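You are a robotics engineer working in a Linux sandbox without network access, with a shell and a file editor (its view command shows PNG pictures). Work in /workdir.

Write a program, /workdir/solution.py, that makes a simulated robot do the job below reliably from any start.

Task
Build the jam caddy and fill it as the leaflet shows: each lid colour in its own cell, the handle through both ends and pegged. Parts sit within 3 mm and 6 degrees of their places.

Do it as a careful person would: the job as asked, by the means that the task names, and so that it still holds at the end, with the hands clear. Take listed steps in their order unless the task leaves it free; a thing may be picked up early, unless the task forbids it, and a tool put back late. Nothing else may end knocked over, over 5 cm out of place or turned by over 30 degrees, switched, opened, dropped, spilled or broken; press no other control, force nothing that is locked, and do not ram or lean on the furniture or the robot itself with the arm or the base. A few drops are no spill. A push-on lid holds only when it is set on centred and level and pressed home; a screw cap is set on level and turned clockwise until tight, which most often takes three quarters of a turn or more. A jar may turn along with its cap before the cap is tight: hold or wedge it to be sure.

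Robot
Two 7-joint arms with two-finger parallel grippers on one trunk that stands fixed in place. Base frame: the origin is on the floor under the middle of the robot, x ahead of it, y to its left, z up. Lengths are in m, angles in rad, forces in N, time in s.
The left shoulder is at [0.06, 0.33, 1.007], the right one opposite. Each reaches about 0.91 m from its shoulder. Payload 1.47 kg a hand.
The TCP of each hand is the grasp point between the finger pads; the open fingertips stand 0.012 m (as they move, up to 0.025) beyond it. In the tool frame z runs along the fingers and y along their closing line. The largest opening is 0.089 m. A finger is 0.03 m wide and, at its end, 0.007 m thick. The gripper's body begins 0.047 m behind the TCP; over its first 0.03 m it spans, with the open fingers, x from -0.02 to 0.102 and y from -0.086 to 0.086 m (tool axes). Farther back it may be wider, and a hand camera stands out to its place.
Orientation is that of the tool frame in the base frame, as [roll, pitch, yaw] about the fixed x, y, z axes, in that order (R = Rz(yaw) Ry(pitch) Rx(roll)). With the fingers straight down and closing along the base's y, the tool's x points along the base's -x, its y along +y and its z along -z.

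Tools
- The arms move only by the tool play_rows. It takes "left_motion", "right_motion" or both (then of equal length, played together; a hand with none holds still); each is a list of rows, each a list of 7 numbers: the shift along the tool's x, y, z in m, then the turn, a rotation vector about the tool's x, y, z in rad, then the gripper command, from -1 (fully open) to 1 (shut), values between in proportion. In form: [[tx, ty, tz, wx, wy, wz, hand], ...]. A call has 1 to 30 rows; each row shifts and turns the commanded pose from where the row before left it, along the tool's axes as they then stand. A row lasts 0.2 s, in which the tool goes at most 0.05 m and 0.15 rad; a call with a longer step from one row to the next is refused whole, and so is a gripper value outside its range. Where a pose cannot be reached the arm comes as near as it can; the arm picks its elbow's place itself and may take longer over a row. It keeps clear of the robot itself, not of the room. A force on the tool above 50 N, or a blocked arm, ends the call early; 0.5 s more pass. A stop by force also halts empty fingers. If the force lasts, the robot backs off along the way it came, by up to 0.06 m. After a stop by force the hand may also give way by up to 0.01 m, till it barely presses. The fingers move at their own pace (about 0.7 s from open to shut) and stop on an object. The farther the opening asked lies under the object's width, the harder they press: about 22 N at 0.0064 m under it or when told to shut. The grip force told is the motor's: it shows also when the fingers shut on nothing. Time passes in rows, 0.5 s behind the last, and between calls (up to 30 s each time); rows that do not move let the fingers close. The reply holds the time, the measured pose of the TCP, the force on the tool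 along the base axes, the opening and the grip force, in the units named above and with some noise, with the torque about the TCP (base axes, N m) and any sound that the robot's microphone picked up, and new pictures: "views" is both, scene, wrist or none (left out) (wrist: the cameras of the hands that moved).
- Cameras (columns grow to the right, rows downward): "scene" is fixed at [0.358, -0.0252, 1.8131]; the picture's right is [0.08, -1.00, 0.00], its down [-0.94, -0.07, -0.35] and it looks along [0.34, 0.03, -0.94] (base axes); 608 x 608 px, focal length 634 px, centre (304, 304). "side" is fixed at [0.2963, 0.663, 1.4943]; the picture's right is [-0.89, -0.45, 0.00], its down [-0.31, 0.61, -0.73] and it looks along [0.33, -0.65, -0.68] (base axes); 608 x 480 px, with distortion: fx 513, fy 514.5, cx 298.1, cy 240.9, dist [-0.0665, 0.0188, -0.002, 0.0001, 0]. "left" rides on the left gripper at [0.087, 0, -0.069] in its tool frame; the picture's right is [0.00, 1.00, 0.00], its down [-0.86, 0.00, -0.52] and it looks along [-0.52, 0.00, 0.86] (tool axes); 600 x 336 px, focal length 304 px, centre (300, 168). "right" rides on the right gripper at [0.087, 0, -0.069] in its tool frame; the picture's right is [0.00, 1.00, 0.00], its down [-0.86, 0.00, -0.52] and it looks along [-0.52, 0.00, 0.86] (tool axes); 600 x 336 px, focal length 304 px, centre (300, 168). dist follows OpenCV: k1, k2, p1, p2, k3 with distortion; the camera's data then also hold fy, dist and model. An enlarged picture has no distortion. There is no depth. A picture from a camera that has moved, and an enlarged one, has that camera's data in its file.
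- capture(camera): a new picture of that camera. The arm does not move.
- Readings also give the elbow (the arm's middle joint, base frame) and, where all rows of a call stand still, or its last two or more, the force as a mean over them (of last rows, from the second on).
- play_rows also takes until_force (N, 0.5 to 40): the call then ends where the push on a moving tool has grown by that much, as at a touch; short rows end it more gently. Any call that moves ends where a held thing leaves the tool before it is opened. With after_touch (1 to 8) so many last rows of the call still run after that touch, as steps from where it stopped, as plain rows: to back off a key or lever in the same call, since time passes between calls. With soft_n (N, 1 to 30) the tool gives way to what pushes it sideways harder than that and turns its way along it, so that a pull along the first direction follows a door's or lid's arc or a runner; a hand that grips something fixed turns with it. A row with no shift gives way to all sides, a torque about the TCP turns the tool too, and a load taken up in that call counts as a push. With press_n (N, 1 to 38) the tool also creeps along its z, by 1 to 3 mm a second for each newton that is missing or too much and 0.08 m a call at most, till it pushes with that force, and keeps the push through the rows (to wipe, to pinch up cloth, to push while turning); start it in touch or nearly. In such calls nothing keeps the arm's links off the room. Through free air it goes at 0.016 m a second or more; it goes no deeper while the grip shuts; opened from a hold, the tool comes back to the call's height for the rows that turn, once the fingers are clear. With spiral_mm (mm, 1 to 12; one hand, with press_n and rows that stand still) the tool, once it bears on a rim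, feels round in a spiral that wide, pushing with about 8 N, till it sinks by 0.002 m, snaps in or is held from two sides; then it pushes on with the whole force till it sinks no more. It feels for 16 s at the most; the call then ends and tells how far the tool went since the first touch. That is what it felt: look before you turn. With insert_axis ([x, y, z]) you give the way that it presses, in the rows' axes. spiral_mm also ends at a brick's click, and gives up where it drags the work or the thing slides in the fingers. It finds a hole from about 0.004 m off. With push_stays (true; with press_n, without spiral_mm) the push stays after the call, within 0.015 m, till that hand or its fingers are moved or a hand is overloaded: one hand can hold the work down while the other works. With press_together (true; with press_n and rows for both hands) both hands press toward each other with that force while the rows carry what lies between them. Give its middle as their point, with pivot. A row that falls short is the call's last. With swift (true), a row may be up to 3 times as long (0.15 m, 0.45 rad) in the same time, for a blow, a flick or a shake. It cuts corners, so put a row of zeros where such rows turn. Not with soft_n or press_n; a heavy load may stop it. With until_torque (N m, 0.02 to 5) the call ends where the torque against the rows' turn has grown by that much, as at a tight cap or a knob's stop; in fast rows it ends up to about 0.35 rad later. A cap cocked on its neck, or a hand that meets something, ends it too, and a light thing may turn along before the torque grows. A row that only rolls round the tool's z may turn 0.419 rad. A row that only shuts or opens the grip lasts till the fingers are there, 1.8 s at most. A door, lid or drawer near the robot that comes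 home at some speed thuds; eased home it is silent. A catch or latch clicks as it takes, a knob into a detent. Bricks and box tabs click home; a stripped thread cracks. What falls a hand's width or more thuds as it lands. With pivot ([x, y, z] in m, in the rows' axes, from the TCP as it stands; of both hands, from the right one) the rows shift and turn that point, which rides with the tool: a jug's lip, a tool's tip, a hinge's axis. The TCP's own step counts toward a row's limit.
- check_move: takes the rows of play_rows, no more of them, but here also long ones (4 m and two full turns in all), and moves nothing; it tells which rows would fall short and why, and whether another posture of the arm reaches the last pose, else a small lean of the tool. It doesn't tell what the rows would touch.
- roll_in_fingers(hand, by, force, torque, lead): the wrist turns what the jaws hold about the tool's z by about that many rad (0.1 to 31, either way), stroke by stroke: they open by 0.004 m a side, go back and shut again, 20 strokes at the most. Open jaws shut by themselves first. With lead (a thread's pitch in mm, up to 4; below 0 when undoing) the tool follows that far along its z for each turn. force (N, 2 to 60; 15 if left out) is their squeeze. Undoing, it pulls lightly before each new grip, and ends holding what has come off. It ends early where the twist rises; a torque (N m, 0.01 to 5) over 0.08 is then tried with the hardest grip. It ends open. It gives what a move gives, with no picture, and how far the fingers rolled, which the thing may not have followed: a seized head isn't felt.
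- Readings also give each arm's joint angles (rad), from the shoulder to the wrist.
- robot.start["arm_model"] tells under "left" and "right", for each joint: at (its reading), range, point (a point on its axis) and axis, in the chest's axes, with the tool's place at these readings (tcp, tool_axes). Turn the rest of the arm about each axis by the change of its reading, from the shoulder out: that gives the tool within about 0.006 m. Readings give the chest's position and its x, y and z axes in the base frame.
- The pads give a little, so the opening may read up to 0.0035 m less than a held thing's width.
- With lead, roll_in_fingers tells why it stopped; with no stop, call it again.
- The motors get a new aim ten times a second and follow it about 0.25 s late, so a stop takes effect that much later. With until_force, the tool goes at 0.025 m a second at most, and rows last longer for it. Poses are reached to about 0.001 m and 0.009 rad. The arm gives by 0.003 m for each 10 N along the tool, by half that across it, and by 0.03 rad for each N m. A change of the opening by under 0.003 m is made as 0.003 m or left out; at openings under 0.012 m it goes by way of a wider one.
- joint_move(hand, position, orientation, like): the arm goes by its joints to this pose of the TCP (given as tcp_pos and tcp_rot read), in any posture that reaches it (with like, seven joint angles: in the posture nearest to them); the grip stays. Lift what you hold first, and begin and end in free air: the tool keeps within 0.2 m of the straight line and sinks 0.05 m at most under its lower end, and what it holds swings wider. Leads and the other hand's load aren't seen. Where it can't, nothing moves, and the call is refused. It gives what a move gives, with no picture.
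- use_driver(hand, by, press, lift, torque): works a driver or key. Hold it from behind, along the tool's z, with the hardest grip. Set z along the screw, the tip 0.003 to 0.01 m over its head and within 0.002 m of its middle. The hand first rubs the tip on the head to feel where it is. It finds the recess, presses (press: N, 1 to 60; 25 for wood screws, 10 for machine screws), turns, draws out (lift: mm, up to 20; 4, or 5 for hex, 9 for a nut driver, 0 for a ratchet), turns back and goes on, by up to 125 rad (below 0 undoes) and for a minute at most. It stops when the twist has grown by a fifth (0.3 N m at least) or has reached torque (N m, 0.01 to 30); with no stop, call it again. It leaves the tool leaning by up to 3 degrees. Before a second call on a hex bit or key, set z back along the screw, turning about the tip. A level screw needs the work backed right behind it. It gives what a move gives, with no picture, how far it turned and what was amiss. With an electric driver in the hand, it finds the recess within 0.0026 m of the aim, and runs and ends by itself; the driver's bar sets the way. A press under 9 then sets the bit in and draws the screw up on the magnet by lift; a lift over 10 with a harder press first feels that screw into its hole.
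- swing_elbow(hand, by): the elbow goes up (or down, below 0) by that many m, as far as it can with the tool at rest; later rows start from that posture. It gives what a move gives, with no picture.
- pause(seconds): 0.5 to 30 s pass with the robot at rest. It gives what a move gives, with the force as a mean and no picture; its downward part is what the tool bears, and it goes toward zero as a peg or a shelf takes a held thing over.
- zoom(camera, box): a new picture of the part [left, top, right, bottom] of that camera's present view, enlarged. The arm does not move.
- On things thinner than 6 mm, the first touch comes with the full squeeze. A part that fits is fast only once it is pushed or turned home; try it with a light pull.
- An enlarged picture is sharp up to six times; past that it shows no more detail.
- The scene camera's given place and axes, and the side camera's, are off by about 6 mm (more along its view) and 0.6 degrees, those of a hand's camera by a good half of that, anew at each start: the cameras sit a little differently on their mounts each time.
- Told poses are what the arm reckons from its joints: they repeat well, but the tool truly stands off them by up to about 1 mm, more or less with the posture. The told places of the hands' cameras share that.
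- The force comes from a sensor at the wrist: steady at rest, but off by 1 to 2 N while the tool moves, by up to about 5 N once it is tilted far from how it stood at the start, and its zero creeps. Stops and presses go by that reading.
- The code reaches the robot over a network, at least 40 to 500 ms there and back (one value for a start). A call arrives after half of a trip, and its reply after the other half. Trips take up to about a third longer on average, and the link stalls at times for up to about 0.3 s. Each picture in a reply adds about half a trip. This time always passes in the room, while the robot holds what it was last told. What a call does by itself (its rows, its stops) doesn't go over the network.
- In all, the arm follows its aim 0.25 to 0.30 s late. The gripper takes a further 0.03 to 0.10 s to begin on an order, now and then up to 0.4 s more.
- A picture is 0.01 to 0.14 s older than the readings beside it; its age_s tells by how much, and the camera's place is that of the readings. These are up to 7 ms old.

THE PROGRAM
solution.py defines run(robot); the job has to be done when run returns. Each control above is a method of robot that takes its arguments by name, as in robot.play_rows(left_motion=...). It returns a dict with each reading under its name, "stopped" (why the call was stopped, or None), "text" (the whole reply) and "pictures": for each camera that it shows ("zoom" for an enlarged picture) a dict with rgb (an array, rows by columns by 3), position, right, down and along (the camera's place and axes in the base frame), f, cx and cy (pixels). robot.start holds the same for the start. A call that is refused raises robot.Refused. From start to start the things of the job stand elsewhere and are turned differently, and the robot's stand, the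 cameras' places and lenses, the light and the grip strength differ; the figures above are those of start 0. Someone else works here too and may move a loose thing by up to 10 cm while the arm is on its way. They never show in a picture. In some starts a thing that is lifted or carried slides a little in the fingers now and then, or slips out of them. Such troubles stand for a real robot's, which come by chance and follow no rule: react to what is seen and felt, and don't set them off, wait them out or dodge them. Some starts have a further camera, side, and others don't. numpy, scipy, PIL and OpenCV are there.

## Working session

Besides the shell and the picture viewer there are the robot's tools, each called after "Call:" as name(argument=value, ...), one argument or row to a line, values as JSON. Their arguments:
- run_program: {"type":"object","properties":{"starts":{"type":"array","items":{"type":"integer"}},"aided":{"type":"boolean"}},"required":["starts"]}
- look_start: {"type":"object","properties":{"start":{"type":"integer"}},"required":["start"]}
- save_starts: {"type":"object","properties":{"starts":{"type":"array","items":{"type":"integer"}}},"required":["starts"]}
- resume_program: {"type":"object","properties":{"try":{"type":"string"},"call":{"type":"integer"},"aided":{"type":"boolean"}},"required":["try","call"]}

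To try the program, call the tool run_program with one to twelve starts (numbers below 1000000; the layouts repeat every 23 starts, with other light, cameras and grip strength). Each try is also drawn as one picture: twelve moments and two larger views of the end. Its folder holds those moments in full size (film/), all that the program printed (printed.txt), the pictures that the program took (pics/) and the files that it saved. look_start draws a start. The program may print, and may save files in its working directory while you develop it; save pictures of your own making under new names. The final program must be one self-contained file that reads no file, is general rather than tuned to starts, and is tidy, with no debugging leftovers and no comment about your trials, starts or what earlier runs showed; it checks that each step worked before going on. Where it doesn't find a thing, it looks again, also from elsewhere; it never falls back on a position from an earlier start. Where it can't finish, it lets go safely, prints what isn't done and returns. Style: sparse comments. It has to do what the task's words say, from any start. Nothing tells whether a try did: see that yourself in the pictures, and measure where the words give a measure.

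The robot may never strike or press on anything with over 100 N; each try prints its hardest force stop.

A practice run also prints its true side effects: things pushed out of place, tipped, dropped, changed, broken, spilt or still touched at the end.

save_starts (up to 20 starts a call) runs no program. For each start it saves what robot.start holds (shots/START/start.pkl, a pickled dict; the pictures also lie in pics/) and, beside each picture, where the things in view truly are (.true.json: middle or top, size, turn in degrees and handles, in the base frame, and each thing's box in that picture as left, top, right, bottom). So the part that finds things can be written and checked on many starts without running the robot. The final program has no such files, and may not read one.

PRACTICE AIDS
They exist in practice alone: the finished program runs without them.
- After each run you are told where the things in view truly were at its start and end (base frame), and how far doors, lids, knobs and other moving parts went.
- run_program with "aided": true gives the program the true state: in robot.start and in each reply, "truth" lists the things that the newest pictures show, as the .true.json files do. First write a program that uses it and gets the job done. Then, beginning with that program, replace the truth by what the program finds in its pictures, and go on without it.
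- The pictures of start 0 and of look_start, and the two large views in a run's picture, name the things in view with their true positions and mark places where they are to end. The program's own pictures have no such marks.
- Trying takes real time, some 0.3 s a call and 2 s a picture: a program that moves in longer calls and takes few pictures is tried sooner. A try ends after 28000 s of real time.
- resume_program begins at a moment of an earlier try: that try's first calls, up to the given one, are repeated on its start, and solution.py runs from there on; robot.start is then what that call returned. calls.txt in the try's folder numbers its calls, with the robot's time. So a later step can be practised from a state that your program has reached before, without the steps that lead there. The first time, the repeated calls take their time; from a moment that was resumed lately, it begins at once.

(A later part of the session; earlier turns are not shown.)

```bash
cd /workdir && sed -n 330,862p src/5_job.py | head -c 29500
```

```text
    def calibrate(self, hand, sides):
        """Find how the hand's camera sits, from views of the frame."""
        views = self.circle(hand, self.frame.pose[:3, 3] + 60 * UP, sides)
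        self.park(hand)
        if not (views and register(views, self.frame, self.world)):
            raise Trouble("the frame does not match its pictures")

    def calibrate_scene(self):
        """Find how the scene camera sits, and correct what it showed of the board."""
        frame, mount = self.frame, self.rig.mounts["scene"]
        view = self.rig.look("scene", apply(frame.pose, 1.3 * frame.shape.corners))
        error = shift(*(frame.pose - scan([view], frame, self.world, span(45, 1.5), span(45, 1.5), 0, 0, 0, 0))[:3, 3])
        mount.pose, self.board.pose = inv(view.told) @ error @ view.pose, error @ self.board.pose
        if fit([view], [frame], self.world, {mount: SCENE_MOUNT}, COARSE)[frame][0] < 0.6:
            raise Trouble("the frame does not match its picture")

    def check_frame(self):
        """Find the frame again, and bring it back if it has been moved and its ends are free."""
        frame = self.frame
        view = self.rig.look("scene", apply(frame.pose, box(-180, 180, -210, 210, 0, PEAK)))
        for reach, angle in ((12, 4), (110, 30)):
            start = scan([view], frame, self.world, span(reach, 2), span(reach, 2), 0, 0, 0, span(angle, 1.5))
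            if settle([view], frame, self.world, [(frame.pose, FINE), (start, COARSE)], ON_BOARD)[0] > 0.55:
                if all(thing.kind != "handle" for thing in self.done):
                    self.draw_frame_near(20)
                return
        raise Trouble("the frame is not to be seen")

    def glance(self, hand, thing, *reaches):
        """Whether the hand's picture agrees with a loose thing being within one of these reaches of its place."""
        view = self.rig.look(hand.side)
        return hidden(view, thing, self.world) or any(sight(view, thing, self.world, reach) for reach in reaches)

    def behold(self, hand, thing):
        """Find a loose thing from over it, also if it has been moved."""
        if not self.glance(hand, thing, 30, 130):
            if thing is not self.frame:
                self.lose(thing)
            raise Trouble(f"the {thing.name} is not to be seen")

    def views_round(self, point, sides=4):
        hand = self.nearest_hand(point)
        self.park(self.other(hand))
        views = self.circle(hand, point, sides)
        self.park(hand)
        return views

    def fell_home(self, thing):
        """Whether a thing that was lost just over its goal has dropped into it."""
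        goal = self.place(thing.base) @ thing.goal
        if norm((goal - thing.pose)[:3, 3]) > 60:
            return False
        views = self.views_round(apply(goal, thing.shape.middle))
        share, tint = settle(views, thing, self.world, [(goal, FINE)], IN_CADDY)
        return share > 0.7 and tint > 0.4

    def lookouts(self, last):
        """Pictures to search, each with an earlier one if there is any: the scene camera's, then the hands'."""
        yield zip(self.thirds(), self.earlier)
        points = apply(self.board.pose, [(-110, y, 0) for y in (-330, -140, 140, 330)])
        for point in sorted(points, key=lambda point: norm(point - last)):
            yield [(view, None) for view in self.views_round(point, 2)]

    def locate(self, thing):
        """Search for a thing that has fallen or was not seen, however it lies."""
        last, tried = thing.pose, []
        if thing.base and self.fell_home(thing):
            return self.world.append(thing)
        for pictures in self.lookouts(last[:3, 3]):
            found = [stray for view, before in pictures for stray in strays(view, thing, self.world, before)]
            for _, point, view, pixels in sorted(found, key=lambda stray: -stray[0])[:4]:
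                if all(norm(point - other) > 30 for other in tried):
                    tried.append(point)
                    if recognise(self.views_round(point) + [view], thing, self.world, pixels):
                        return self.world.append(thing)
        thing.pose = last
        raise Trouble(f"the {thing.name} is not to be found")

    def inspect(self, hand, thing):
        """Measure the frame and a thing held over it or set in it, with three cameras."""
        points = np.vstack([apply(self.place(t), t.shape.corners) for t in (thing, self.frame)])
        views = [self.rig.look(hand.side, None if hand.load else points),
                 self.rig.look(self.other(hand).side, points), self.rig.look("scene", points)]
        free = {self.frame: (2, 2, 0.3, 0, 0, 1.5)}
        if thing.base is not self.frame:
            free[thing.base] = (0.5, 1, 0.5, 0.3, 1, 0.3) if thing.kind == "peg" else (0.5, 0.5, 0.1, 0, 0.5, 0.3)
        free[thing] = IN_CADDY if thing is not hand.load else HANGING if thing.kind == "jar" else IN_HAND
        nudges = dict(zip(views, (OWN_VIEW, FAR_VIEW, FAR_VIEW)))
        for t, spread in free.items():
            starts = [(scan(views, t, self.world, *PLAY[t.kind]), FINE)] if t.kind in PLAY else [(t.pose, COARSE)]
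            if t is hand.load:
                starts = [(t.pose, COARSE), (scan(views, t, self.world, *SLIDES[t.kind]), FINE)]
            settle(views, t, self.world, [(t.pose, FINE), *starts], spread)
            if t is self.frame:
                fit(views, [t], self.world, {t: spread} | nudges)
        tally = fit(views, list(free), self.world, free | nudges)
        if tally[self.frame][0] < 0.5:
            raise Trouble("the frame is not where it was")
        if tally[thing][0] < 0.45:
            raise Trouble(f"the {thing.name} is not where it should be")

    # ------------------------------------------------------------ taking

    def approach(self, hand, thing, width, T, play, loosely=False):
        """Look at a loose thing from above and from near by, and pinch it. T is the tool for where it was last seen."""
        planned = thing.pose
        posts = [hand.within_reach(withdrawn(T, distance)) for distance in range(75, 176, 20)]
        self.travel(hand, next((S for S in posts if self.clearance(hand_at(hand.opening), S) > 10), posts[-1]))
        self.behold(hand, thing)
        if thing.kind in ROUND:
            thing.pose = shift(*(thing.pose - planned)[:3, 3]) @ planned
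        if apart(thing.shape, planned, thing.pose) > 20:
            return False
        rack = self.racks.pop(thing, None)
        if rack and norm((rack.pose - thing.pose)[:3, 3]) < 20:
            rack.pose = thing.pose
        T, seen = thing.pose @ inv(planned) @ T, thing.pose
        hand.grip(width + play)
        hand.move(withdrawn(T, 35), guard=None if self.roomy(hand, withdrawn(T, 35)) else 6)
        if not self.glance(hand, thing, 0):
            hand.move(hand.within_reach(withdrawn(T, 75)))
            if not self.glance(hand, thing, 0):
                return False
        hand.move(T, guard=6)
        if norm((hand.pose - T)[:3, 3]) < 3.5 and hand.pinch(width, loosely):
            thing.pose = seen
            return True
        hand.move(hand.within_reach(withdrawn(hand.aim, 50)), stride=15)
        return False

    def draw_frame_near(self, tolerance=13):
        """Slide the frame to the near edge of the board, where both hands reach all of it."""
        frame, goal = self.frame, shift(*apply(self.board.pose, WORKPLACE))
        for _ in range(6):
            frame.pose = frame.pose @ turn(z=180 * round(heading(frame.pose) / 180))
            if apart(frame.shape, frame.pose, goal) < tolerance:
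                return
            _, hand, H = cheapest((-min(40, hand.spare_reach(frame.pose @ H)), hand, H)
                                  for lean in (20, 30, 40, 50) for hand in self.hands if not hand.load
                                  for H in [shift(0, 89.3 * hand.sign, PEAK) @ tool(180, lean)])
            self.park(self.other(hand))
            if self.approach(hand, frame, 7.9, frame.pose @ H, play=37):
                end = shift(*goal[:2, 3], frame.pose[2, 3])
                hand.move(*(T @ inv(frame.pose) @ hand.aim for T in (shift(0.7 * (frame.pose - end)[0, 3]) @ end, end)),
                          stride=12)
                frame.pose = end
                hand.grip(30)
                hand.move(raised(hand.aim, 70))
                hand.grip(OPEN)
                self.behold(hand, frame)
        raise Trouble("the frame cannot be brought within reach")

    def take(self, thing):
        """Pick a loose thing up; one that lies awkwardly is first moved to a free spot. Returns the hand."""
        for _ in range(3):
            choice = self.choose(thing) if thing.misses < 4 else None
            hand, width, T, held = choice or self.choose_anyhow(thing)
            if self.on_own_side(hand, T):
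                self.watch(self.other(hand), thing)
            else:
                self.park(self.other(hand))
            if self.approach(hand, thing, width, T, 16 if choice else 12, loosely=not choice):
                hand.hold(thing, held)
                if not hand.move(raised(hand.aim, 25), stride=8, guard=12):
                    self.release(hand, None)
                    break
                hand.move(hand.within_reach(raised(hand.aim, 50)), stride=20)
                thing.misses = 0
                if choice:
                    return hand
                self.set_down(hand)
                self.locate(thing)
            else:
                thing.misses += 1
        self.lose(thing)
        raise Trouble(f"the fingers do not get hold of the {thing.name}")

    def hand_over(self, giver, thing, M, width, H):
        """Pass the held thing to the other hand, which takes it from a better side. Returns that hand."""
        taker = self.other(giver)
        self.park(taker)
        self.travel(giver, M @ inv(thing.pose))
        taker.grip(width + 16)
        self.travel(taker, M @ H @ shift(z=-90))
        views = [self.rig.look(hand.side) for hand in self.hands]
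        views.append(self.rig.look("scene", apply(M, thing.shape.corners)))
        seen = scan(views, thing, self.world, span(6, 1.5), span(12, 1.5), span(6, 1.5), 0, 0, 0)
        settle(views, thing, self.world, [(thing.pose, COARSE), (seen, FINE)], 6 * (2,))
        T = self.place(thing) @ H
        taker.move(T @ shift(z=-45))
        if not (taker.move(T, guard=4) and taker.pinch(width)):
            taker.move(T @ shift(z=-90))
            self.park(taker)
            raise Trouble(f"the {thing.name} does not pass to the other hand")
        giver.load = None
        taker.hold(thing, inv(H))
        giver.grip(giver.opening + 12)
        giver.move(giver.aim @ shift(z=-90), stride=15)
        self.park(giver)
        giver.grip(OPEN)
        return taker

    def fetch(self, thing):
        """Get the thing into a hand that can set it in. Returns the hand and the goal, spun to suit."""
        hand = self.rig.hands.get(thing.parent) or self.take(thing)
        for _ in range(4):
            cost, goal, _ = self.ending(hand, thing, hand.width, inv(thing.pose))
            if cost < USELESS + 5:
                if not self.on_own_side(hand, hand.pose):
                    self.park(hand)
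                self.watch(self.other(hand), thing)
                return hand, goal
            meeting = self.meeting(hand, thing)
            if not meeting:
                break
            hand = self.hand_over(hand, thing, *meeting)
        self.set_down(hand)
        raise Trouble(f"the {thing.name} is not the right way up")

    # ------------------------------------------------------------ setting in

    def line_up(self, hand, thing, where, way=-UP, point=(0, 0, 0)):
        """Look and correct until the held thing stands at where(), judged at that point of it."""
        for _ in range(3):
            self.inspect(hand, thing)
            off = apart(thing.shape, self.place(thing), where())
            if off > 2.5 and not hand.move(where() @ inv(thing.pose), guard=5):
                hand.step(-6 * way)
                continue
            hand.trim(where() @ inv(thing.pose), apply(thing.pose, point), way)
            if off < 4:
                break

    def ease(self, hand, way, lead, across):
        """Feel the held thing past a rim that lies lead ahead; where it catches, try beside."""
        calm, origin, aimed = hand.feel(), hand.pose[:3, 3], hand.aim[:3, 3]
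        nudges, depth, clear = iter(NUDGES), lead + 2, 0
        while clear < 2:
            arrived = hand.step(way * round(depth - (hand.aim[:3, 3] - aimed) @ way), stride=3, guard=3, rest=3)
            push = (calm - hand.force) @ way if arrived else np.inf
            if push < 0.7:
                clear, depth = clear + 1, depth + 2
                continue
            nudge = next(nudges, None)
            if nudge is None:
                return False
            back = hand.aim if push < 1.5 else shift(*(-2 * way)) @ hand.aim
            aside = (origin + nudge @ across - hand.pose[:3, 3]) * across.any(0)
            hand.move(back, shift(*aside) @ back)
            clear = -1
        return True

    def seat(self, hand, thing, goal):
        """Lower the held thing into its place. The long divider passes between the ends askew."""
        entry, *rims = RIMS[thing.kind]
        last, swing = SHORT.get(thing.kind, (0, 0, 0))[2], 22 * (thing.kind == "long divider")

        def over(height, angle=0.0):
            return self.place(thing.base) @ raised(goal, height) @ turn(z=angle)

        def level():
            return (inv(over(0)) @ self.place(thing))[2, 3]

        self.travel(hand, self.above(hand, over(entry, swing) @ inv(thing.pose)))
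        self.inspect(hand, thing)
        hand.move(over(110 if swing else entry + 20, swing) @ inv(thing.pose))
        hand.move(over(entry + 1, swing) @ inv(thing.pose), guard=5)
        if swing:
            self.inspect(hand, thing)
            hand.move(over(entry + 1) @ inv(thing.pose), guard=5)
        for _ in range(2):
            self.line_up(hand, thing, lambda: over(entry))
            if all(self.ease(hand, -UP, round(level() - rim), SIDEWAYS if rim == NOTCH_Z else LEVEL) for rim in rims):
                if thing.kind == "peg":
                    self.centre_handle(hand, thing.base)
                hand.step(UP * (last - level() - (0 if last else 3)), stride=10, guard=3 if last else 6)
                if level() < max(last + 2.5, 6):
                    return
            hand.step(UP * (entry + 3 - level()), stride=10)
        raise Trouble(f"the {thing.name} does not go in")

    def centre_handle(self, hand, bar):
        """Draw the handle along by the peg that has entered it, so that the peg's head clears the end."""
        off, before = (inv(self.frame.pose) @ self.place(bar))[1, 3], hand.pose
        if abs(off) > 0.6:
            hand.step(self.frame.pose[:3, 1] * -round(off), stride=2, guard=4)
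            bar.pose = shift(y=(hand.pose - before)[:3, 3] @ self.frame.pose[:3, 1]) @ bar.pose

    def release(self, hand, parent):
        thing, hand.load = hand.load, None
        self.attach(thing, parent)
        hand.grip(hand.opening + 8)
        hand.move(hand.within_reach(withdrawn(hand.aim, 50)), stride=15)
        hand.grip(OPEN)

    def thread(self, bar):
        """Pass the handle through both ends from the right. Returns the hand."""
        hand, goal = self.right, bar.goal

        def short_by(distance):
            return self.frame.pose @ shift(y=-distance) @ goal

        def to_go():
            return -(inv(self.frame.pose) @ self.place(bar))[1, 3]

        def push(distance, **options):
            return hand.step(self.frame.pose[:3, 1] * distance, stride=5, **options)

        hole = apply(inv(self.place(bar)) @ self.frame.pose, (0, -GABLE_OUT, HOLE_Z)) - bar.shape.middle
        if hand.load or norm(hole[::2]) > 6 or abs(hole[1]) > 119:
            hand, goal = self.fetch(bar)
            self.travel(hand, short_by(119 + GABLE_OUT + 25) @ inv(bar.pose))
            self.inspect(hand, bar)
        else:
            bar.pose = bar.pose @ self.misfit(bar)[1]
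            self.take_end(bar)
            hand.move(short_by(to_go()) @ inv(bar.pose), guard=8)
        tip = apply(inv(goal), (0, 119, HOLE_Z))
        try:
            for face in (119 + GABLE_OUT, 119 - GABLE_IN):
                for attempt in range(4):
                    if to_go() < face - 3:
                        break
                    if attempt == 3:
                        raise Trouble("the handle does not go through")
                    hand.move(short_by(face + 6) @ inv(bar.pose), stride=10, guard=8)
                    self.line_up(hand, bar, lambda: short_by(face + 4), self.frame.pose[:3, 1], tip)
                    if self.ease(hand, self.frame.pose[:3, 1], round(to_go() - face + 2), UPRIGHT):
                        break
                    push(to_go() - face - 6)
        except Trouble:
            if hand.load:
                push(to_go() - 119 - GABLE_OUT - 15, guard=10)
            raise
        room = -GABLE_OUT - 20 - apply(inv(self.frame.pose) @ hand.pose, (0, 0, tip_reach(16)))[1]
        if room < to_go():
            push(room, guard=8)
            self.release(hand, self.frame)
            self.take_end(bar)
        try:
            for _ in range(4):
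                push(round(to_go()), guard=10)
                self.inspect(hand, bar)
                if abs(to_go()) < 0.7:
                    break
        finally:
            if hand.load:
                self.release(hand, self.frame)
        return hand

    def take_end(self, bar):
        """Pinch the right end of the handle where it stands out of the frame."""
        hand, too_far = self.right, max(0.0, (inv(self.frame.pose) @ self.place(bar))[1, 3])
        self.watch(self.left, bar)
        T = self.place(bar) @ self.misfit(bar)[1] @ turn(z=180) @ grasp(16.0, -2, 115 + too_far, 10)
        self.travel(hand, raised(T, 40))
        hand.grip(30)
        if not (hand.move(T, guard=6) and hand.pinch(16.0)):
            raise Trouble("the handle's end is not between the fingers")
        hand.hold(bar, inv(hand.pose) @ self.place(bar))

    def sits(self, hand, thing):
        """Whether a thing that was let go shows at its goal, below which it cannot be."""
        self.inspect(hand, thing)
        thing.pose = raised(thing.pose, max(0.0, (thing.goal - thing.pose)[2, 3]))
        return self.misfit(thing)[0] < IN_PLACE

    def confirm(self, hand, thing):
        """See that a thing sits at its goal, if need be from further off, and count it as done."""
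        expected = thing.pose
        with suppress(Trouble):
            if self.sits(hand, thing):
                return self.accept(thing)
        thing.pose = expected
        self.watch(hand, thing)
        if self.sits(hand, thing):
            return self.accept(thing)
        if thing.kind in PLAY:
            self.attach(thing, None)
        raise Trouble(f"the {thing.name} does not sit in its place")

    def accept(self, thing):
        thing.pose = thing.pose @ self.misfit(thing)[1]
        self.attach(thing, thing.base)
        self.done.append(thing)

    def set_in(self, thing):
        """Bring a part to its goal from wherever it is."""
        if thing.kind == "peg" and self.misfit(thing.base)[0] > IN_PLACE and not self.right.load:
            self.thread(thing.base)
        if thing not in self.world:
            self.locate(thing)
        if thing.parent is None and self.misfit(thing)[0] < IN_PLACE:
            return self.accept(thing)
        if thing.kind == "handle":
            hand = self.thread(thing)
        else:
            hand, goal = self.fetch(thing)
            self.seat(hand, thing, goal)
            self.release(hand, thing.base)
            if thing.kind == "peg":  # It drops the last of the way.
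                thing.pose = goal
        self.watch(self.other(hand), thing)
        self.confirm(hand, thing)

    def review(self, peg):
        """Look at a peg once more, from outside, and set it in again if it has been disturbed."""
        if peg not in self.done:
            return self.set_in(peg)
        for hand, its_peg in zip(self.hands, self.parts[-2:]):
            self.watch(hand, its_peg)
        self.done.remove(peg)
        self.confirm(self.nearest_hand(self.place(peg)[:3, 3]), peg)

    # ------------------------------------------------------------ the whole

    def prepare(self):
        """Find everything, fetch the frame, and list the parts with their goals in the leaflet's order."""
        self.survey()
        plan = self.read_leaflet()
        for hand in self.hands:
            self.calibrate(hand, 1)
        self.draw_frame_near()
        for hand in sorted(self.hands, key=lambda hand: -hand.pose[0, 3]):
            self.calibrate(hand, 4)
        self.calibrate_scene()
        self.draw_frame_near()
        things, parts = self.find_parts(), []

        def add(name, base, goal):
            thing = next(t for t in things if t.name == name and t not in parts)
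            thing.base, thing.goal, thing.home = base, goal, thing.pose[:3, 3]
            parts.append(thing)
            return thing

        for side in BOTH:
            add("slat", self.frame, shift(side * SLAT_X, 0, FLOOR))
        spine = add("long divider", self.frame, shift(z=FLOOR))
        for side in BOTH:
            add("short divider", spine, shift(y=-side * NOTCH_Y) @ turn(z=90))
        for (row, column), colour in plan.items():
            add(f"{colour} jar", self.frame, shift((2 * row - 1) * CELL_X, (column - 1) * CELL_Y, FLOOR))
        bar = add("handle", self.frame, shift(z=HOLE_Z - 8))
        for side in BOTH:
            add("peg", bar, shift(0, side * PEG_Y, 16 - PEG_SHAFT))
        self.parts = parts

    def clear_hands(self):
        """Note what has fallen, and take both hands up and out of the way."""
        for thing in [t for t in self.world if t.parent and t not in (*self.done, self.left.load, self.right.load)]:
            self.lose(thing)
        for hand in sorted(self.hands, key=lambda hand: hand.pose[2, 3]):
            if not hand.load:
                hand.grip(max(hand.opening + 8, 20))
            if hand.pose[0, 3] > 500 and not hand.move(self.above(hand, hand.aim), guard=10):
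                raise Trouble(f"the {hand.side} hand does not come free")
            self.park(hand)
            if not hand.load:
                hand.grip(OPEN)

    def free_spot(self, hand):
        """The tool's pose that stands what it holds on a free part of the board, or tips it off its head there."""
        thing, options = hand.load, []
        others = [(o.shape, self.place(o)) for o in self.world if o not in (thing, self.board)]
        on_its_head = thing.kind in ROUND and tilt(self.place(thing)) > 135
        for yaw, lean in itertools.product(range(90, 271, 45), (40,) if on_its_head else (0, 20)):
            S = turn(y=-lean) @ turn(z=yaw - heading(hand.pose)) @ hand.pose
            corners = apply(S @ thing.pose, thing.shape.corners)
            S = shift(*-corners.mean(0)[:2], -corners[:, 2].min()) @ S
            for x, y in itertools.product(range(-20, int(np.ptp(corners[:, 0]) / 2) - 245, -20), range(0, 421, 20)):
                T = self.board.pose @ shift(x, y * hand.sign) @ S
                if hand.spare_reach(T) > 30:
                    gaps = np.array([gap(thing.shape, T @ thing.pose, *other) for other in others])
                    stretch = max(0, 50 - max(h.spare_reach(shift(*T[:3, 3]) @ POINT_DOWN) for h in self.hands))
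                    options.append((sum(30 - gaps) / 4 + 50 * (gaps.min() < 5) + stretch / 4 + lean / 10
                                    + abs(y - 200) / 200, T))
        return cheapest((cost + self.strain(hand, raised(T, 5), hand.opening + 8, thing), T)
                        for cost, T in sorted(options, key=lambda option: option[0])[:200])[1]

    def set_down(self, hand):
        """Put down what the hand holds, and leave it to settle as it will."""
        thing, T = hand.load, self.free_spot(hand)
        self.park(self.other(hand))
        self.travel(hand, raised(T, 40))
        hand.move(raised(T, -25), guard=4)
        self.release(hand, None)
        self.lose(thing)

    def insist(self, step, *arguments):
        for attempts_left in range(5, -1, -1):
            try:
                if attempts_left < 5:
                    self.clear_hands()
                    if self.parts:
                        self.check_frame()
                return step(*arguments)
            except Trouble as trouble:
                if not attempts_left:
                    raise
                print(f"Trying again: {trouble}.")

    def finish(self):
        """Leave nothing in the hands, and the hands clear."""
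        for hand in self.hands:
            try:
                if hand.load:
                    self.clear_hands()
                    self.set_down(hand)
            except Trouble:
                if hand.load:
                    hand.move(raised(hand.aim, BOARD_Z - hand.aim[2, 3]), guard=4)
                    self.release(hand, None)
        self.clear_hands()

    def run(self):
        try:
            self.insist(self.prepare)
            for part in self.parts:
                self.insist(self.set_in, part)
            for peg in self.parts[-2:]:
                self.insist(self.review, peg)
            print("The caddy is built and filled.")
        except Exception as error:
            names = [part.name for part in self.parts if part not in self.done] or ["every part"]
            print(f"Not done, because {error}. Still to be set in: {', '.join(names)}.")
        try:
            self.finish()
        except Trouble as trouble:
            print(f"The hands are not clear: {trouble}.")


def run(robot):
    Job(robot).run()
```

```bash
cd /workdir && cat src/9_dev.py; cat dev/mkdrops.py; cat dev/t76.py
```

```text
# ================= dev hooks =================
import pickle, re, sys, time, copy, traceback
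np.set_printoptions(precision=2, suppress=True, linewidth=200)
LOG = open("log.txt", "w", buffering=1) if not sys.modules.get("tools") else sys.stdout
TXT = open("texts.txt", "w", buffering=1) if not sys.modules.get("tools") else None
N = {"call": 0, "fit": 0, "view": 0, "t0": time.time()}
def log(*a): print(*a, file=LOG)
def p4(T): return f"({T[0,3]:.1f},{T[1,3]:.1f},{T[2,3]:.1f} h{heading(T):.2f} t{tilt(T):.1f})"
_call = Rig.call
def call(self, name, **k):
    r = _call(self, name, **k); N["call"] += 1
    if name not in ("capture", "zoom"):
        h = self.hands[k.get("hand") or ("left" if "left_motion" in k else "right")]
        snd = [l for l in r["text"].split("\n") if re.match(r"\s*(sound|heard|micro|note|warn)", l, re.I)]
        log(f"  #{N['call']} {name[:5]} {h.side[0]} {p4(h.pose)} w{h.opening:.1f} F{h.force} sp{h.spare_reach(h.pose):.0f} j7 {h.joints[6]:.1f} ey{h.elbow[1]:.0f}",
            k.get("until_force", ""), (r["stopped"] or "")[:75], r.get("heard") or "")
        N["text"] = r["text"]; TXT.write(f"#{N['call']} {sorted(set(r) - set(self.robot.start))} {r['text']}\n")
    return r
Rig.call = call
_look = Rig.look
def look(self, *a, **k):
    v = _look(self, *a, **k); N["view"] += 1; v.id = N["view"]; return v
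Rig.look = look
def strip(v):
    return dict(camera=v.camera, rgb=cv2.imencode(".png", v.rgb)[1], told=v.told, f=v.f, centre=v.centre, hands=v.hands, cream=v.cream, mount=v.mount.pose, nudge=v.nudge)
def dump(name, views, world, **more):
    idx = {id(t): i for i, t in enumerate(world)}
    W = [(t.kind, t.pose, t.colour, idx.get(id(t.parent), t.parent) if isinstance(t.parent, Thing) else t.parent, [k for k, s in HOLDERS.items() if s is t.shape]) for t in world]
    pickle.dump(dict(views=[strip(v) for v in views], world=W, **more), open(name + ".pkl", "wb"))
_fit = fit
QUIET = [0]
def fit(views, used, world, free, reaches=FINE):
    if QUIET[0]: return _fit(views, used, world, free, reaches)
    N["fit"] += 1; before = {t: t.pose for t in used}
    dump(f"fit{N['fit']:03d}", views, world, used=[world.index(t) for t in used if t in world], reaches=reaches,
         free=[(("thing", world.index(k)) if isinstance(k, Thing) else ("view", views.index(k)) if isinstance(k, View) else ("mount", [v.camera for v in views if v.mount is k][0]), s) for k, s in free.items()])
    out = _fit(views, used, world, free, reaches)
    log(f" fit{N['fit']}", *[f"{t.name} {out[t][0]:.2f}/{out[t][1]} d{untwist(inv(before[t]) @ t.pose)}" for t in used],
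        *[f"mount {untwist(k.pose)}" for k in free if isinstance(k, Mount)], "nudge", *[f"{norm(k.nudge[:3,3]):.2f}" for k in free if isinstance(k, View)])
    return out
_settle = settle
def settle(views, thing, world, starts, spread):
    QUIET[0] += 1; b = starts[0][0]
    try: r = _settle(views, thing, world, starts, spread)
    finally: QUIET[0] -= 1
    N["settled"] = r
    if apart(thing.shape, b, thing.pose) > 1.5 and not N.get("sighting"): log(f" settle {thing.name} {r[0]:.2f} {r[1]:.2f} d{untwist(inv(b) @ thing.pose)}")
    return r
_sight = sight
def sight(view, thing, world, reach=0):
    if view.camera != "scene": dump(f"sight{view.id:03d}", [view], world, used=[world.index(thing)])
    N["sighting"] = 1; b = thing.pose; ok = _sight(view, thing, world, reach); N["sighting"] = 0
    log(f" sight{getattr(view, 'id', 0)} {thing.name} r{reach} {bool(ok)} {N['settled'][0]:.2f} {N['settled'][1]:.2f} {p4(thing.pose)} moved {apart(thing.shape, b, thing.pose):.1f}"); return ok
_search = search
def search(views, thing, world):
    if thing.kind in ("frame", "handle") and TXT: dump(f"search_{thing.kind}", views, world, truth=N.get("truth"), start=N.get("truth0"))
    return _search(views, thing, world)
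_register = register
def register(views, frame, world):
    if TXT: dump(f"register{views[0].id:03d}", views, world, used=[world.index(frame)])
    QUIET[0] += 1
    try: ok = _register(views, frame, world); r = _fit(views, [frame], world, {}, (0.6,))[frame]
    finally: QUIET[0] -= 1
    if TXT: log(f" register {ok} {r[0]:.2f}/{r[1]:.0f} mount {untwist(views[0].mount.pose)} frame {p4(frame.pose)}")
    return ok
_recognise = recognise
def recognise(views, thing, world, pixels):
    key = {"red": "strawb", "orange": "apricot", "purple": "plum", "green": "goose", "blue": "blueb", "yellow": "lemon"}.get(thing.colour, thing.kind)
    T = N.get("truth") or []
    log("  truth", [(t.get("centre"), t.get("yaw"), t.get("tilt"), t.get("foot_top_z")) for t in (T.get("things", T) if isinstance(T, dict) else T) if key in t["name"]])
    n = max(v.id for v in views); dump(f"carve{n:03d}", views, world + [thing], used=[len(world)], pixels=pixels)
    QUIET[0] += 1
    try: ok = _recognise(views, thing, world, pixels)
    finally: QUIET[0] -= 1
    log(f" carve{n} {thing.name} {views[-1].camera} {len(pixels)}px -> {ok} middle {apply(thing.pose, thing.shape.middle).round()} h{heading(thing.pose):.0f} t{tilt(thing.pose):.0f}"); return ok
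def traced(name):
    f = getattr(Job, name)
    def g(self, *a, **k):
        log(f"{name} {' '.join(x.name if isinstance(x, Thing) else x.side for x in a if isinstance(x, (Thing, Hand)))} [call {N['call']}, {time.time() - N['t0']:.0f}s]")
        r = f(self, *a, **k)
        if name.startswith("choose") and r: log("   ->", r[0].side, r[1], p4(r[2]), "held", untwist(r[3]))
        if name in ("set_in", "review"): log("   => ", a[0].name, p4(a[0].pose), f"misfit {self.misfit(a[0])[0]:.1f}")
        if name == "locate": log("   found ", a[0].name, p4(a[0].pose))
        if name == "line_up": log("   lined", untwist(inv(a[2]()) @ self.place(a[1])))
        if name == "ease": log("   eased", r)
        return r
    setattr(Job, name, g)
for n in "survey find_parts draw_frame_near calibrate calibrate_scene seat release set_in choose choose_anyhow thread take_end centre_handle review line_up ease locate hand_over clear_hands check_frame set_down finish".split():
    traced(n)
def tinit(self, *a): log("TROUBLE", *a); Exception.__init__(self, *a)
Trouble.__init__ = tinit
_insist = Job.insist
def insist(self, step, *a):
    try: return _insist(self, step, *a)
    except Exception:
        log(traceback.format_exc()[-900:]); dump("end", [self.rig.look(c) for c in ("scene", "left", "right")], self.world); raise
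Job.insist = insist


# ---- injected drops (recovery practice)
import os, json, glob
PLAN = {}
_init = Job.__init__
def init(self, robot):
    _init(self, robot); N["job"] = self; N["truth0"] = robot.start.get("truth")
    if os.path.exists("/workdir/dev/drops.json") and not sys.modules.get("tools"):
        D = json.load(open("/workdir/dev/drops.json")); key = np.round(robot.start["left_tcp_pos"], 3)
        n = min(D["keys"], key=lambda k: norm(np.array(D["keys"][k]) - np.r_[robot.start["left_tcp_pos"], robot.start["right_tcp_pos"]]))
        PLAN.update(D["plans"].get(n, {})); log("PLAN", n, PLAN)
    if os.path.exists("/workdir/dev/options.json") and not sys.modules.get("tools"):
        PLAN.update(json.load(open("/workdir/dev/options.json"))); log("OPTIONS", PLAN)
Job.__init__ = init
_play = Hand.play
def play(self, steps, guard=None):
    job = N["job"]; t = self.load
    i = str(job.parts.index(t)) if t in job.parts else None
    if i in PLAN.get("drop", {}) and not guard and np.abs(steps).max() > 0:
        left = PLAN["drop"][i]
        if left >= len(steps): PLAN["drop"][i] = left - len(steps)
        else:
            del PLAN["drop"][i]; wide = float(np.clip(1 - 2 * (self.opening + 10) / OPEN, -1, 1))
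            rows = [[*map(float, s[:3] / 1000), *map(float, np.radians(s[3:])), self.command if k < left else wide] for k, s in enumerate(list(steps[:left + 2]) + [np.zeros(6)])]
            self.rig.call("play_rows", **{f"{self.side}_motion": rows[-30:]}); self.command = wide
            self.aim, self.load = self.pose, None
            log("DROP", t.name, p4(job.place(t))); raise Trouble(f"the {t.name} has slipped from the fingers")
    return _play(self, steps, guard)
Hand.play = play
_call2 = Rig.call
def call2(self, name, **k):
    r = _call2(self, name, **k)
    if r.get("truth"): N["truth"] = r["truth"]
    return r
Rig.call = call2
_insist2 = Job.insist
def insist2(self, step, *a):
    if a and PLAN:
        i = self.parts.index(a[0])
        if i in PLAN.get("skip", []) or (a[0].base is not self.frame and a[0].base not in self.done): return log("SKIP", a[0].name)
        try: return _insist2(self, step, *a)
        except Exception as e:
            log("GAVEUP", a[0].name, e)
            try: self.finish()
            except Exception as e: log("finish failed", e)
    else: return _insist2(self, step, *a)
Job.insist = insist2
_run = Job.run
def run2(self):
    if os.path.exists("/workdir/dev/prepare_only"):
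        try: self.insist(self.prepare)
        except Exception as e: print("FAILED", e); log(traceback.format_exc()[-900:])
        return
    return _run(self)
Job.run = run2
_find = Job.find_parts
def find2(self):
    r = _find(self)
    T = N.get("truth0") or []; T = T.get("things", T) if isinstance(T, dict) else T
    log("PARTS board", p4(self.board.pose), "frame", p4(self.frame.pose), [(t["name"], t.get("centre")) for t in T if "caddy" in t["name"] or "frame" in t["name"]][:1], " ".join(f"{t.name[:3]}({t.pose[0,3]-self.board.pose[0,3]:.0f},{t.pose[1,3]-self.board.pose[1,3]:.0f})" for t in r))
    return r
Job.find_parts = find2
_review = Job.review
def review2(self, peg):
    _review(self, peg)
    if peg is self.parts[-1] and PLAN.get("again", 0) > 0:
        PLAN["again"] -= 1
        for p in self.parts[-2:]:
            T = N.get("truth") or []; T = T.get("things", T) if isinstance(T, dict) else T
            log("AGAIN", [(t["name"], t.get("centre")) for t in T if t["name"][:3] in ("peg", "han", "cad")])
            self.done.remove(p); self.attach(p, None)
            def again(p):
                if p in self.world and p.parent is None and self.misfit(p)[0] < IN_PLACE: 
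                    hand = self.take(p); self.park(hand)
                self.set_in(p)
            self.insist(again, p)
        for p in self.parts[-2:]: self.insist(self.review, p)
Job.review = review2
"""mkdrops.py 'start:part@row,part@row/skip,skip' ...   parts: 0,1 slats 2 long 3,4 short 5-10 jars 11 handle 12,13 pegs"""
import sys,json,pickle,glob,os
keys={}
for f in glob.glob('/workdir/shots/*/start.pkl'):
    s=pickle.load(open(f,'rb')); keys[f.split('/')[-2]]=list(s['left_tcp_pos'])+list(s['right_tcp_pos'])
plans={}
for a in sys.argv[1:]:
    n,r=a.split(':'); d,_,sk=r.partition('/')
    skip=[]
    for x in filter(None,sk.split(',')):
        lo,_,hi=x.partition('-'); skip+=range(int(lo),int(hi or lo)+1)
    plans[n]=dict(drop={x.split('@')[0]:int(x.split('@')[1]) for x in d.split(',') if x},skip=skip)
json.dump(dict(keys=keys,plans=plans),open('/workdir/dev/drops.json','w'))
print(len(keys),len({tuple(v) for v in keys.values()}))
import re,glob,numpy as np,collections
R=collections.defaultdict(list)
for d in sorted(glob.glob('/workdir/runs/02[24]_start*')):
    txt=open(d+'/log.txt').read()
    for blk in txt.split('\nset_in ')[1:]:
        m=re.match(r'(\w+) jar',blk); e=re.search(r'=>  \w+ jar \(([-\d.]+),([-\d.]+)',blk)
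        if not(m and e) or 'TROUBLE' in blk or 'hand_over' in blk: continue
        c=re.search(r'-> \w+ 45.0 \(.* t([\d.]+)\)',blk); r=re.search(r'release.*\n.*h([-\d.]+) t([\d.]+)\)',blk)
        if not(c and r): continue
        h=np.radians(float(r[1])); x,y=float(e[1]),float(e[2]); ox,oy=x-np.sign(x)*30.8,y-55.65*round(y/55.65)
        R[m[1]].append((float(r[1]),float(c[1]),float(r[2])-float(c[1]),ox*np.cos(h)+oy*np.sin(h),-ox*np.sin(h)+oy*np.cos(h)))
for k,v in R.items():
    v=np.array(v); print(k,len(v),'yaw',np.median(v[:,0]).round(),'tilt',np.median(v[:,1]),'dtilt %.1f+-%.1f'%(v[:,2].mean(),v[:,2].std()),'along %.1f+-%.1f'%(v[:,3].mean(),v[:,3].std()),'across %.1f+-%.1f'%(v[:,4].mean(),v[:,4].std()),'corr %.2f'%np.corrcoef(v[:,2],v[:,3])[0,1])
    print('   ',' '.join(f'{a:+.1f}/{b:+.1f}' for a,b in v[np.argsort(v[:,2])][:,2:4]))
```

Call:
save_starts(
  starts=[115,116,117,118,119,120,121,122,123,124,125,126],
)

```text
shots/115: start.pkl, pics/000_scene.true.json, pics/000_right.true.json, pics/000_left.true.json, pics/000_side.true.json
shots/116: start.pkl, pics/000_scene.true.json, pics/000_right.true.json, pics/000_left.true.json, pics/000_side.true.json
shots/117: start.pkl, pics/000_scene.true.json, pics/000_right.true.json, pics/000_left.true.json, pics/000_side.true.json
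shots/118: start.pkl, pics/000_scene.true.json, pics/000_right.true.json, pics/000_left.true.json, pics/000_side.true.json
shots/119: start.pkl, pics/000_scene.true.json, pics/000_right.true.json, pics/000_left.true.json, pics/000_side.true.json
shots/120: start.pkl, pics/000_scene.true.json, pics/000_right.true.json, pics/000_left.true.json, pics/000_side.true.json
shots/121: start.pkl, pics/000_scene.true.json, pics/000_right.true.json, pics/000_left.true.json, pics/000_side.true.json
shots/122: start.pkl, pics/000_scene.true.json, pics/000_right.true.json, pics/000_left.true.json, pics/000_side.true.json
shots/123: start.pkl, pics/000_scene.true.json, pics/000_right.true.json, pics/000_left.true.json, pics/000_side.true.json
shots/124: start.pkl, pics/000_scene.true.json, pics/000_right.true.json, pics/000_left.true.json, pics/000_side.true.json
shots/125: start.pkl, pics/000_scene.true.json, pics/000_right.true.json, pics/000_left.true.json, pics/000_side.true.json
shots/126: start.pkl, pics/000_scene.true.json, pics/000_right.true.json, pics/000_left.true.json, pics/000_side.true.json
```

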